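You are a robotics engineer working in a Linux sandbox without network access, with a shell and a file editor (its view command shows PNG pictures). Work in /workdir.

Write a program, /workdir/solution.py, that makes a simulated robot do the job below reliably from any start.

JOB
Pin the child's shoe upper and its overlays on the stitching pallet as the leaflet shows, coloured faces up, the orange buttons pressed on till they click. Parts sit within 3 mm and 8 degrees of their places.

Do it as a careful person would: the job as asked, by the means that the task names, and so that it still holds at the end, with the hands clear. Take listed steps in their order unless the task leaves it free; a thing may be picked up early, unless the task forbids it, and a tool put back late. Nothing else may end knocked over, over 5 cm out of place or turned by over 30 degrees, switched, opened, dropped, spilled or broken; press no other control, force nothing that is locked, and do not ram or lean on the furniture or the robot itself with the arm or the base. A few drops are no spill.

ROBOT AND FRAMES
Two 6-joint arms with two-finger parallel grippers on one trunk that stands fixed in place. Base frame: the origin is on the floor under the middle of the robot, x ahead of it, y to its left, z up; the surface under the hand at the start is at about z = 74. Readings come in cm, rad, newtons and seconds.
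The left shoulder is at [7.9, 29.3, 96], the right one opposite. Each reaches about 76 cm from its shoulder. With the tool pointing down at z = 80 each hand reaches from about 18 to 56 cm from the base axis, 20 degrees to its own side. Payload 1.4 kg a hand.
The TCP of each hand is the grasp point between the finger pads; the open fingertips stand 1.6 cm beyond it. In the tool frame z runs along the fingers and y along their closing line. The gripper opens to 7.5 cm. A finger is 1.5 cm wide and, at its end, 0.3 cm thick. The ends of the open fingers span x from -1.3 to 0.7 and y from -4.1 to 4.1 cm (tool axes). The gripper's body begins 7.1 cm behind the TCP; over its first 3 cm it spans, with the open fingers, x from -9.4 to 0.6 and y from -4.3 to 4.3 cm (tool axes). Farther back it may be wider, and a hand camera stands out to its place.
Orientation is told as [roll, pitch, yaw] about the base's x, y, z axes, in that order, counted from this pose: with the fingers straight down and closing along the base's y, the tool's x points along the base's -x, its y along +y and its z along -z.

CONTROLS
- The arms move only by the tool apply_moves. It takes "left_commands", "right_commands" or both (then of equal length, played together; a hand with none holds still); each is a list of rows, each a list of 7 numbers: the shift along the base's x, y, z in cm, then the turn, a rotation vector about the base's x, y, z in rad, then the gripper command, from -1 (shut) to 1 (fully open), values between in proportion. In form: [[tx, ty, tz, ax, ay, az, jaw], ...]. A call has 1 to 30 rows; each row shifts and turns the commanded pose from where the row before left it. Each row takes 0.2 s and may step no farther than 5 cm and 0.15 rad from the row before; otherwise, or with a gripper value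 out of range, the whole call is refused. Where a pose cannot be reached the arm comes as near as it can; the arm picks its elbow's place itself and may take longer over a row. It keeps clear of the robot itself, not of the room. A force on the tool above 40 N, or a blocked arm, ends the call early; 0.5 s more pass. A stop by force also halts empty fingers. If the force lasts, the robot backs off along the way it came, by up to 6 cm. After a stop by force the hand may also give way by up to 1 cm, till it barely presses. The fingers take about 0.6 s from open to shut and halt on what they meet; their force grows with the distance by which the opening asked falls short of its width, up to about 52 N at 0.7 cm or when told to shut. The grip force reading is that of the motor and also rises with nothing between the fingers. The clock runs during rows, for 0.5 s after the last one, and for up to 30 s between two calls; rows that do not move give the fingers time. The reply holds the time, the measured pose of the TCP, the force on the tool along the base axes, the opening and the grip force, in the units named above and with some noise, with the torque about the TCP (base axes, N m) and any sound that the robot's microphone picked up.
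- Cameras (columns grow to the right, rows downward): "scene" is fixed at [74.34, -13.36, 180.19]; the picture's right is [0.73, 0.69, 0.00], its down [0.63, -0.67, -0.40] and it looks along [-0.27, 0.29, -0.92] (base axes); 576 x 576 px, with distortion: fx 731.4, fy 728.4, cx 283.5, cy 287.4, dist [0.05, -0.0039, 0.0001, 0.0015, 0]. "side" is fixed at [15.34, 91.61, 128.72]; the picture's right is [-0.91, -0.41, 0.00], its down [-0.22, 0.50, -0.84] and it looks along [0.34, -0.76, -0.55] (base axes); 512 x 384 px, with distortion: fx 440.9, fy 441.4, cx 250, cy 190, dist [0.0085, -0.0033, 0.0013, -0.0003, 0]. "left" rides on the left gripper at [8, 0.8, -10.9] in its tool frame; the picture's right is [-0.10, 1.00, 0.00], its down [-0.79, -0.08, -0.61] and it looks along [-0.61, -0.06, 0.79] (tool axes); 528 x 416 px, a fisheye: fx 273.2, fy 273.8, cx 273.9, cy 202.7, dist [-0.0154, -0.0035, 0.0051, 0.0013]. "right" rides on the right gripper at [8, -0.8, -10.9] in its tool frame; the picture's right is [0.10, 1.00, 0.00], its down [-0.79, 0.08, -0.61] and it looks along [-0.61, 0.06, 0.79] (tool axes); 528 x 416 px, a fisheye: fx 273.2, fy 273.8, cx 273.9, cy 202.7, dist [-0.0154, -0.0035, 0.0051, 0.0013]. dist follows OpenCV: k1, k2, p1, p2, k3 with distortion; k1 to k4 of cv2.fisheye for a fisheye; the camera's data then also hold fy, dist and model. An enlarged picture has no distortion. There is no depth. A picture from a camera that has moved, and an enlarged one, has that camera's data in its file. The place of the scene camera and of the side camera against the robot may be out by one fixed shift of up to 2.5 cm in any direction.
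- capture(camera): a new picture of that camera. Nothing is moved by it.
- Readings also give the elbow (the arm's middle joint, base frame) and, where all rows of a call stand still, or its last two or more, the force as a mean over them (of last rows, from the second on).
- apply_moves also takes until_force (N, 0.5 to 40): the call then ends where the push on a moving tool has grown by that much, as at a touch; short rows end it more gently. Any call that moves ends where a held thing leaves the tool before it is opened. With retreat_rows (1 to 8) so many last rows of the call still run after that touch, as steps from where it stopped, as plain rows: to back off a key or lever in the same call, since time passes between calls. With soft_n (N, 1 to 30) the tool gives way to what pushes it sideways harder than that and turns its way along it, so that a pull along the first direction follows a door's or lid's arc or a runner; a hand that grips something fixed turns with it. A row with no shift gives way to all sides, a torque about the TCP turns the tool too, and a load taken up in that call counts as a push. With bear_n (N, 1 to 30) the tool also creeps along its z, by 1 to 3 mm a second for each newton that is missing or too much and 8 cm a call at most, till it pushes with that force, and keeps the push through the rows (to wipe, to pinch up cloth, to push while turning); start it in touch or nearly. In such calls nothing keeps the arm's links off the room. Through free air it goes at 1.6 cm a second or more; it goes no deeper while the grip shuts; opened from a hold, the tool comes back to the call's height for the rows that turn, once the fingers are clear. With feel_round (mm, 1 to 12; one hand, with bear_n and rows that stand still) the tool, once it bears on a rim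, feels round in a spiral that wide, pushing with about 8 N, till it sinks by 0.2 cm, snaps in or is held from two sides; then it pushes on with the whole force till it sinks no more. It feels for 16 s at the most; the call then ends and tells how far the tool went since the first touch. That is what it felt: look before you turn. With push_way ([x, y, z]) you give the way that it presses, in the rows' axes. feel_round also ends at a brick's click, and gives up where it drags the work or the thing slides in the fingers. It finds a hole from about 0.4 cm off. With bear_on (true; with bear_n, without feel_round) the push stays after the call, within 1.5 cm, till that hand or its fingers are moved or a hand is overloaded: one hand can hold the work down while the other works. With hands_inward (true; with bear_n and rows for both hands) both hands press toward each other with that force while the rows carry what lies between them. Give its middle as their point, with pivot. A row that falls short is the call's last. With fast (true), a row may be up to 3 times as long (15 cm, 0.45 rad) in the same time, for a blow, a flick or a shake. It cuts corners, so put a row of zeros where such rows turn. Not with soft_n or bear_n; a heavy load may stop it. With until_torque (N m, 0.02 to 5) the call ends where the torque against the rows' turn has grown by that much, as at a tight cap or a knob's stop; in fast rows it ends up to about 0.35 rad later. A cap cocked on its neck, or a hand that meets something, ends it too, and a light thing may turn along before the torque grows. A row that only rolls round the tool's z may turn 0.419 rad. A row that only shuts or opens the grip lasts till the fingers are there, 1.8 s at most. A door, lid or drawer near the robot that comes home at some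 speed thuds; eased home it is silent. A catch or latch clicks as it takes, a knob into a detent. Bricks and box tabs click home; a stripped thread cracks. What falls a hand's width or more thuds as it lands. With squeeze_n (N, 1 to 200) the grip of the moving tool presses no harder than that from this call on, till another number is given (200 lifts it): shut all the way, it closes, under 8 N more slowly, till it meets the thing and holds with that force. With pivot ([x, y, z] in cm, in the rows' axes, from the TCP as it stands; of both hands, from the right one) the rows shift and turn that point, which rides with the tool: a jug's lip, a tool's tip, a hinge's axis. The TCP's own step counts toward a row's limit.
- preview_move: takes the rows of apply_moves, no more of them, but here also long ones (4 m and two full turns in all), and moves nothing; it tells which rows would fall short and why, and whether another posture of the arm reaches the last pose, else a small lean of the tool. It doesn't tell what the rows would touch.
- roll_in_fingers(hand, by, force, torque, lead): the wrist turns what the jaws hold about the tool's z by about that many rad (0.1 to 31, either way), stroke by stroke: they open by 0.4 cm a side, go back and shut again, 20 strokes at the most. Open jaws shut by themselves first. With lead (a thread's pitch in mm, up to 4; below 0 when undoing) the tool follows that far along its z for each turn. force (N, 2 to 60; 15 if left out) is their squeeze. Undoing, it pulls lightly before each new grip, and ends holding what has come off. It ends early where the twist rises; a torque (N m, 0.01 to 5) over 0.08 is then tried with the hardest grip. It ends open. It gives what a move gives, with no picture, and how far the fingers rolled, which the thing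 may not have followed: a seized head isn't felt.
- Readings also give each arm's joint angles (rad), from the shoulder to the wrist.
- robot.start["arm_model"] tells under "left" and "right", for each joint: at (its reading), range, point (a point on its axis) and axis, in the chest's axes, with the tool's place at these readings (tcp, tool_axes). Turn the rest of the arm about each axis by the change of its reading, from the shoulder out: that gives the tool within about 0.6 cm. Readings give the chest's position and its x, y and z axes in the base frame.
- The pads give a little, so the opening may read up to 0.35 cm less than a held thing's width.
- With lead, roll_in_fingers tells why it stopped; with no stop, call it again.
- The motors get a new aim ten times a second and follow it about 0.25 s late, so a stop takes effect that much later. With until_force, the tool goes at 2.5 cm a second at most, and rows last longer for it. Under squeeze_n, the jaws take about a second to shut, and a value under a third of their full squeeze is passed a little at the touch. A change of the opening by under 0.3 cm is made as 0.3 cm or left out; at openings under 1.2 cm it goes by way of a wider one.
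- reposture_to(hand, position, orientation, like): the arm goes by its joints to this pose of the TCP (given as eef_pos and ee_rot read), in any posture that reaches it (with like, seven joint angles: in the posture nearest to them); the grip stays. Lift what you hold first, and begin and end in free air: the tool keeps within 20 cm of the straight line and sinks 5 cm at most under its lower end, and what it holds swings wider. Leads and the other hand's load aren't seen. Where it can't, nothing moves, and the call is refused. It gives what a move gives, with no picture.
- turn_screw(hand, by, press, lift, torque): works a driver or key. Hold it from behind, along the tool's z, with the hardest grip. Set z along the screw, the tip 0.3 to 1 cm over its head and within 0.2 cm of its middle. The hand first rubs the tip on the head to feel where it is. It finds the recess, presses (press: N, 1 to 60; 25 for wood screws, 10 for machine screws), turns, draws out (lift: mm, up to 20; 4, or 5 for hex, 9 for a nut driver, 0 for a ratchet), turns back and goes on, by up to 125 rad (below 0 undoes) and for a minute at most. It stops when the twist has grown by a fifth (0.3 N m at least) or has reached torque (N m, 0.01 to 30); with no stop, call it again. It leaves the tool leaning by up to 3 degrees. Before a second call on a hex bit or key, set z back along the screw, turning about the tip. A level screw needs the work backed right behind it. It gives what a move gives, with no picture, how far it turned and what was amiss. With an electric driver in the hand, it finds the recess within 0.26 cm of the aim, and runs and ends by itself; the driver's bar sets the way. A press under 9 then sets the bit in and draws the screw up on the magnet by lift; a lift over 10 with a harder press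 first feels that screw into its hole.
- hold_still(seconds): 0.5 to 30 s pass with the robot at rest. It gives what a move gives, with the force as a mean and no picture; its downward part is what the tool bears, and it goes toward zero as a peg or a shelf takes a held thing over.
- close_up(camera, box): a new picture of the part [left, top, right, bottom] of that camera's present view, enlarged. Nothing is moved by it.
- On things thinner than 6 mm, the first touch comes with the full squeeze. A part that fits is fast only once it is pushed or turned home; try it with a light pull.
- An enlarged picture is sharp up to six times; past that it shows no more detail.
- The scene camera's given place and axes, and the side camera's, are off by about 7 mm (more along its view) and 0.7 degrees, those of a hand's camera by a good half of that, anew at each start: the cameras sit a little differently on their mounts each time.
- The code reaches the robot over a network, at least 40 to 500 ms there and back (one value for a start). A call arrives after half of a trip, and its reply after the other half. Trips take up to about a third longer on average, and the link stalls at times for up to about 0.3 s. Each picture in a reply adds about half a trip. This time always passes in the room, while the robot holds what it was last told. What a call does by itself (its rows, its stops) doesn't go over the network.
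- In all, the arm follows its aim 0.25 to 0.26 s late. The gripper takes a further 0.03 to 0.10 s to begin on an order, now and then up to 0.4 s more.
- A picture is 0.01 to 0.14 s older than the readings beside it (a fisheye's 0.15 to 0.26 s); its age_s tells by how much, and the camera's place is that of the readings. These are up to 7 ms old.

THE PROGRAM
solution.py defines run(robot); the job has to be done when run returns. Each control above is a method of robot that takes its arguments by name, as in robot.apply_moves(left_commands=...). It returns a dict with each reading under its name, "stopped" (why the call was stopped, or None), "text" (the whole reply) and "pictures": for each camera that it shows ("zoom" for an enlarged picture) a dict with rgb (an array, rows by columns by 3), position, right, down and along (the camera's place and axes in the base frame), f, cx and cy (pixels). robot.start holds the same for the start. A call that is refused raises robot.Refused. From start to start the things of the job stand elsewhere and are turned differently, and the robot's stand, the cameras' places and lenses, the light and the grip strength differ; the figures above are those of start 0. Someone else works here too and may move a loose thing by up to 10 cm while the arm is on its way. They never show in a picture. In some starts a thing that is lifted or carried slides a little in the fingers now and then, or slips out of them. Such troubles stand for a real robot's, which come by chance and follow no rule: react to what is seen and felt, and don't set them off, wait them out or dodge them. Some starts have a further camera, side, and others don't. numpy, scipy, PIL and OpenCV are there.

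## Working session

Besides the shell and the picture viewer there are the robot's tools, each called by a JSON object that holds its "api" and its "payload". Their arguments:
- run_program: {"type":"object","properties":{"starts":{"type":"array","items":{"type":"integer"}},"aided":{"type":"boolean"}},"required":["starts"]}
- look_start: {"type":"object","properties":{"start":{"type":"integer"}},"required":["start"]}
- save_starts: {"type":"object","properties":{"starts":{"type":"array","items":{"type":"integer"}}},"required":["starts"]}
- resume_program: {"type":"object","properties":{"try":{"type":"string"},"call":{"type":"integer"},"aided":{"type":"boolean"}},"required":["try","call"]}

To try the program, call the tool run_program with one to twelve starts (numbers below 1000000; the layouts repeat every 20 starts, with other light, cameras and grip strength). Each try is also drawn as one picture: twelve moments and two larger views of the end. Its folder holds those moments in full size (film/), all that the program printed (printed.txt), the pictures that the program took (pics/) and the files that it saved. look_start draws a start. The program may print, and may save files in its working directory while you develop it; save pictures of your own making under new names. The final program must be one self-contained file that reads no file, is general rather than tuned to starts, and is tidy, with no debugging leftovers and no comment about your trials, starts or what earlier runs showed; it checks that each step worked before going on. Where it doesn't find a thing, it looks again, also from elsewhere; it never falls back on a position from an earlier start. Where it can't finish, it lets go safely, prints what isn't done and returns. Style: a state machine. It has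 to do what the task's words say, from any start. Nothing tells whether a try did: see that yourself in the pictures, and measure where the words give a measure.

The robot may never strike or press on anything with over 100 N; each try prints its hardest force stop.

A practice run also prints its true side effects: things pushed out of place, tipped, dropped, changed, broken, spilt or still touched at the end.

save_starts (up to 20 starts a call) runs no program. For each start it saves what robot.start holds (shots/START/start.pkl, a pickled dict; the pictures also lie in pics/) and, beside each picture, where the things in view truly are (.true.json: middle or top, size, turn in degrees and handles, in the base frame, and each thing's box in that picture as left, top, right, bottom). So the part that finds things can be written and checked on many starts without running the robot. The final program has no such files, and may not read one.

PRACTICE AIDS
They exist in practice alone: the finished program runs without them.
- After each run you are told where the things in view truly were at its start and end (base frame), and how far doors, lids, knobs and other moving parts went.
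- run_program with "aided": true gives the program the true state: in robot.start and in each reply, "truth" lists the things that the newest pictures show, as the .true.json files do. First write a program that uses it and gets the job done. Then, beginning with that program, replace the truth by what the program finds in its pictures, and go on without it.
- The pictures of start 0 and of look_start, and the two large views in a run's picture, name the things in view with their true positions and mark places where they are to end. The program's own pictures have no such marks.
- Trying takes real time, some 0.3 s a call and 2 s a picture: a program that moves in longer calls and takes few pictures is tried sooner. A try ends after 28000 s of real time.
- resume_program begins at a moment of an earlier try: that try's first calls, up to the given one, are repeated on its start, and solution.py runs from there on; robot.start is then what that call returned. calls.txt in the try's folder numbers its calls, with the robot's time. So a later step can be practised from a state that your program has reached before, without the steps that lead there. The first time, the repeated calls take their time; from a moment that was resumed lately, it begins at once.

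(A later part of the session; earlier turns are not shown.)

View /tmp/m335.png

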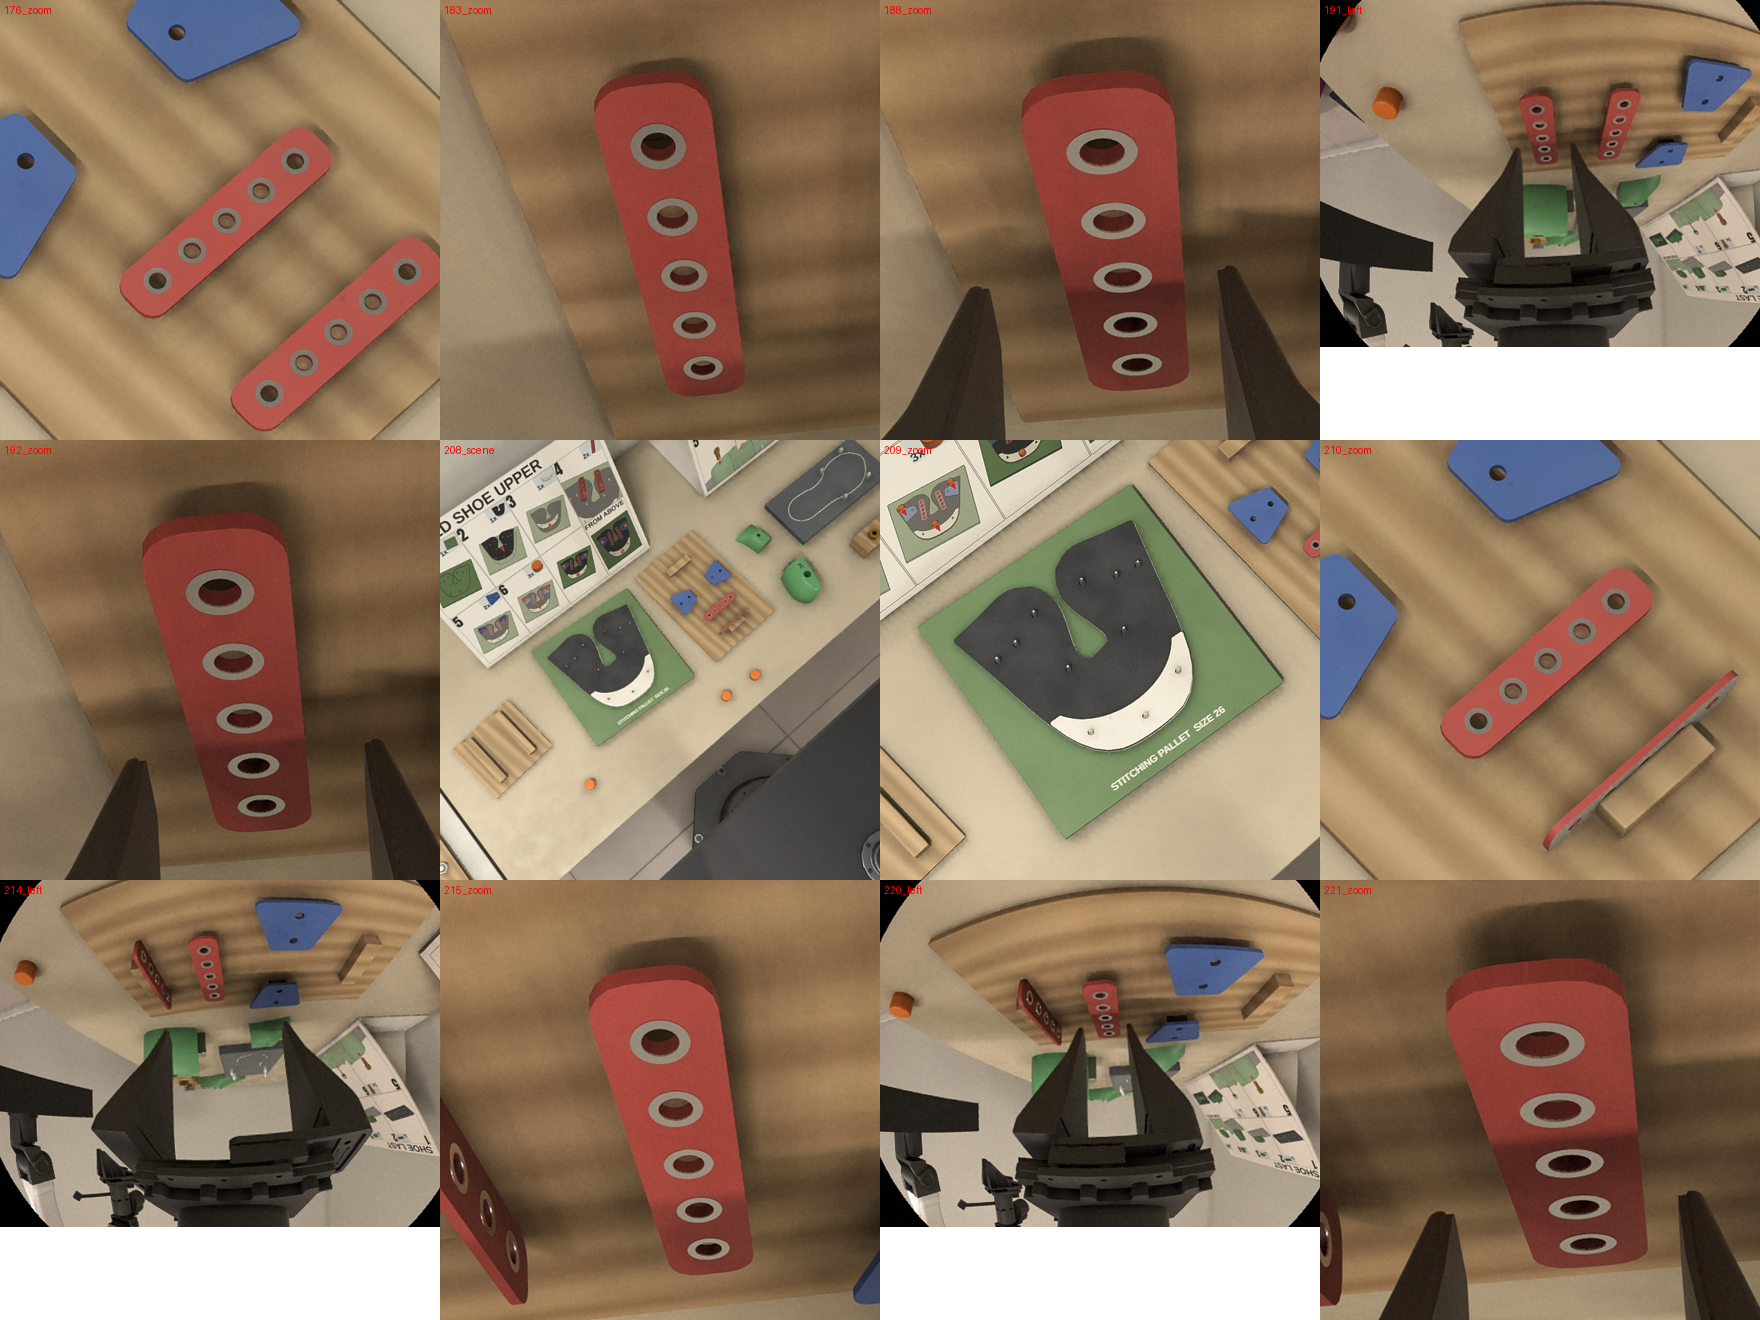

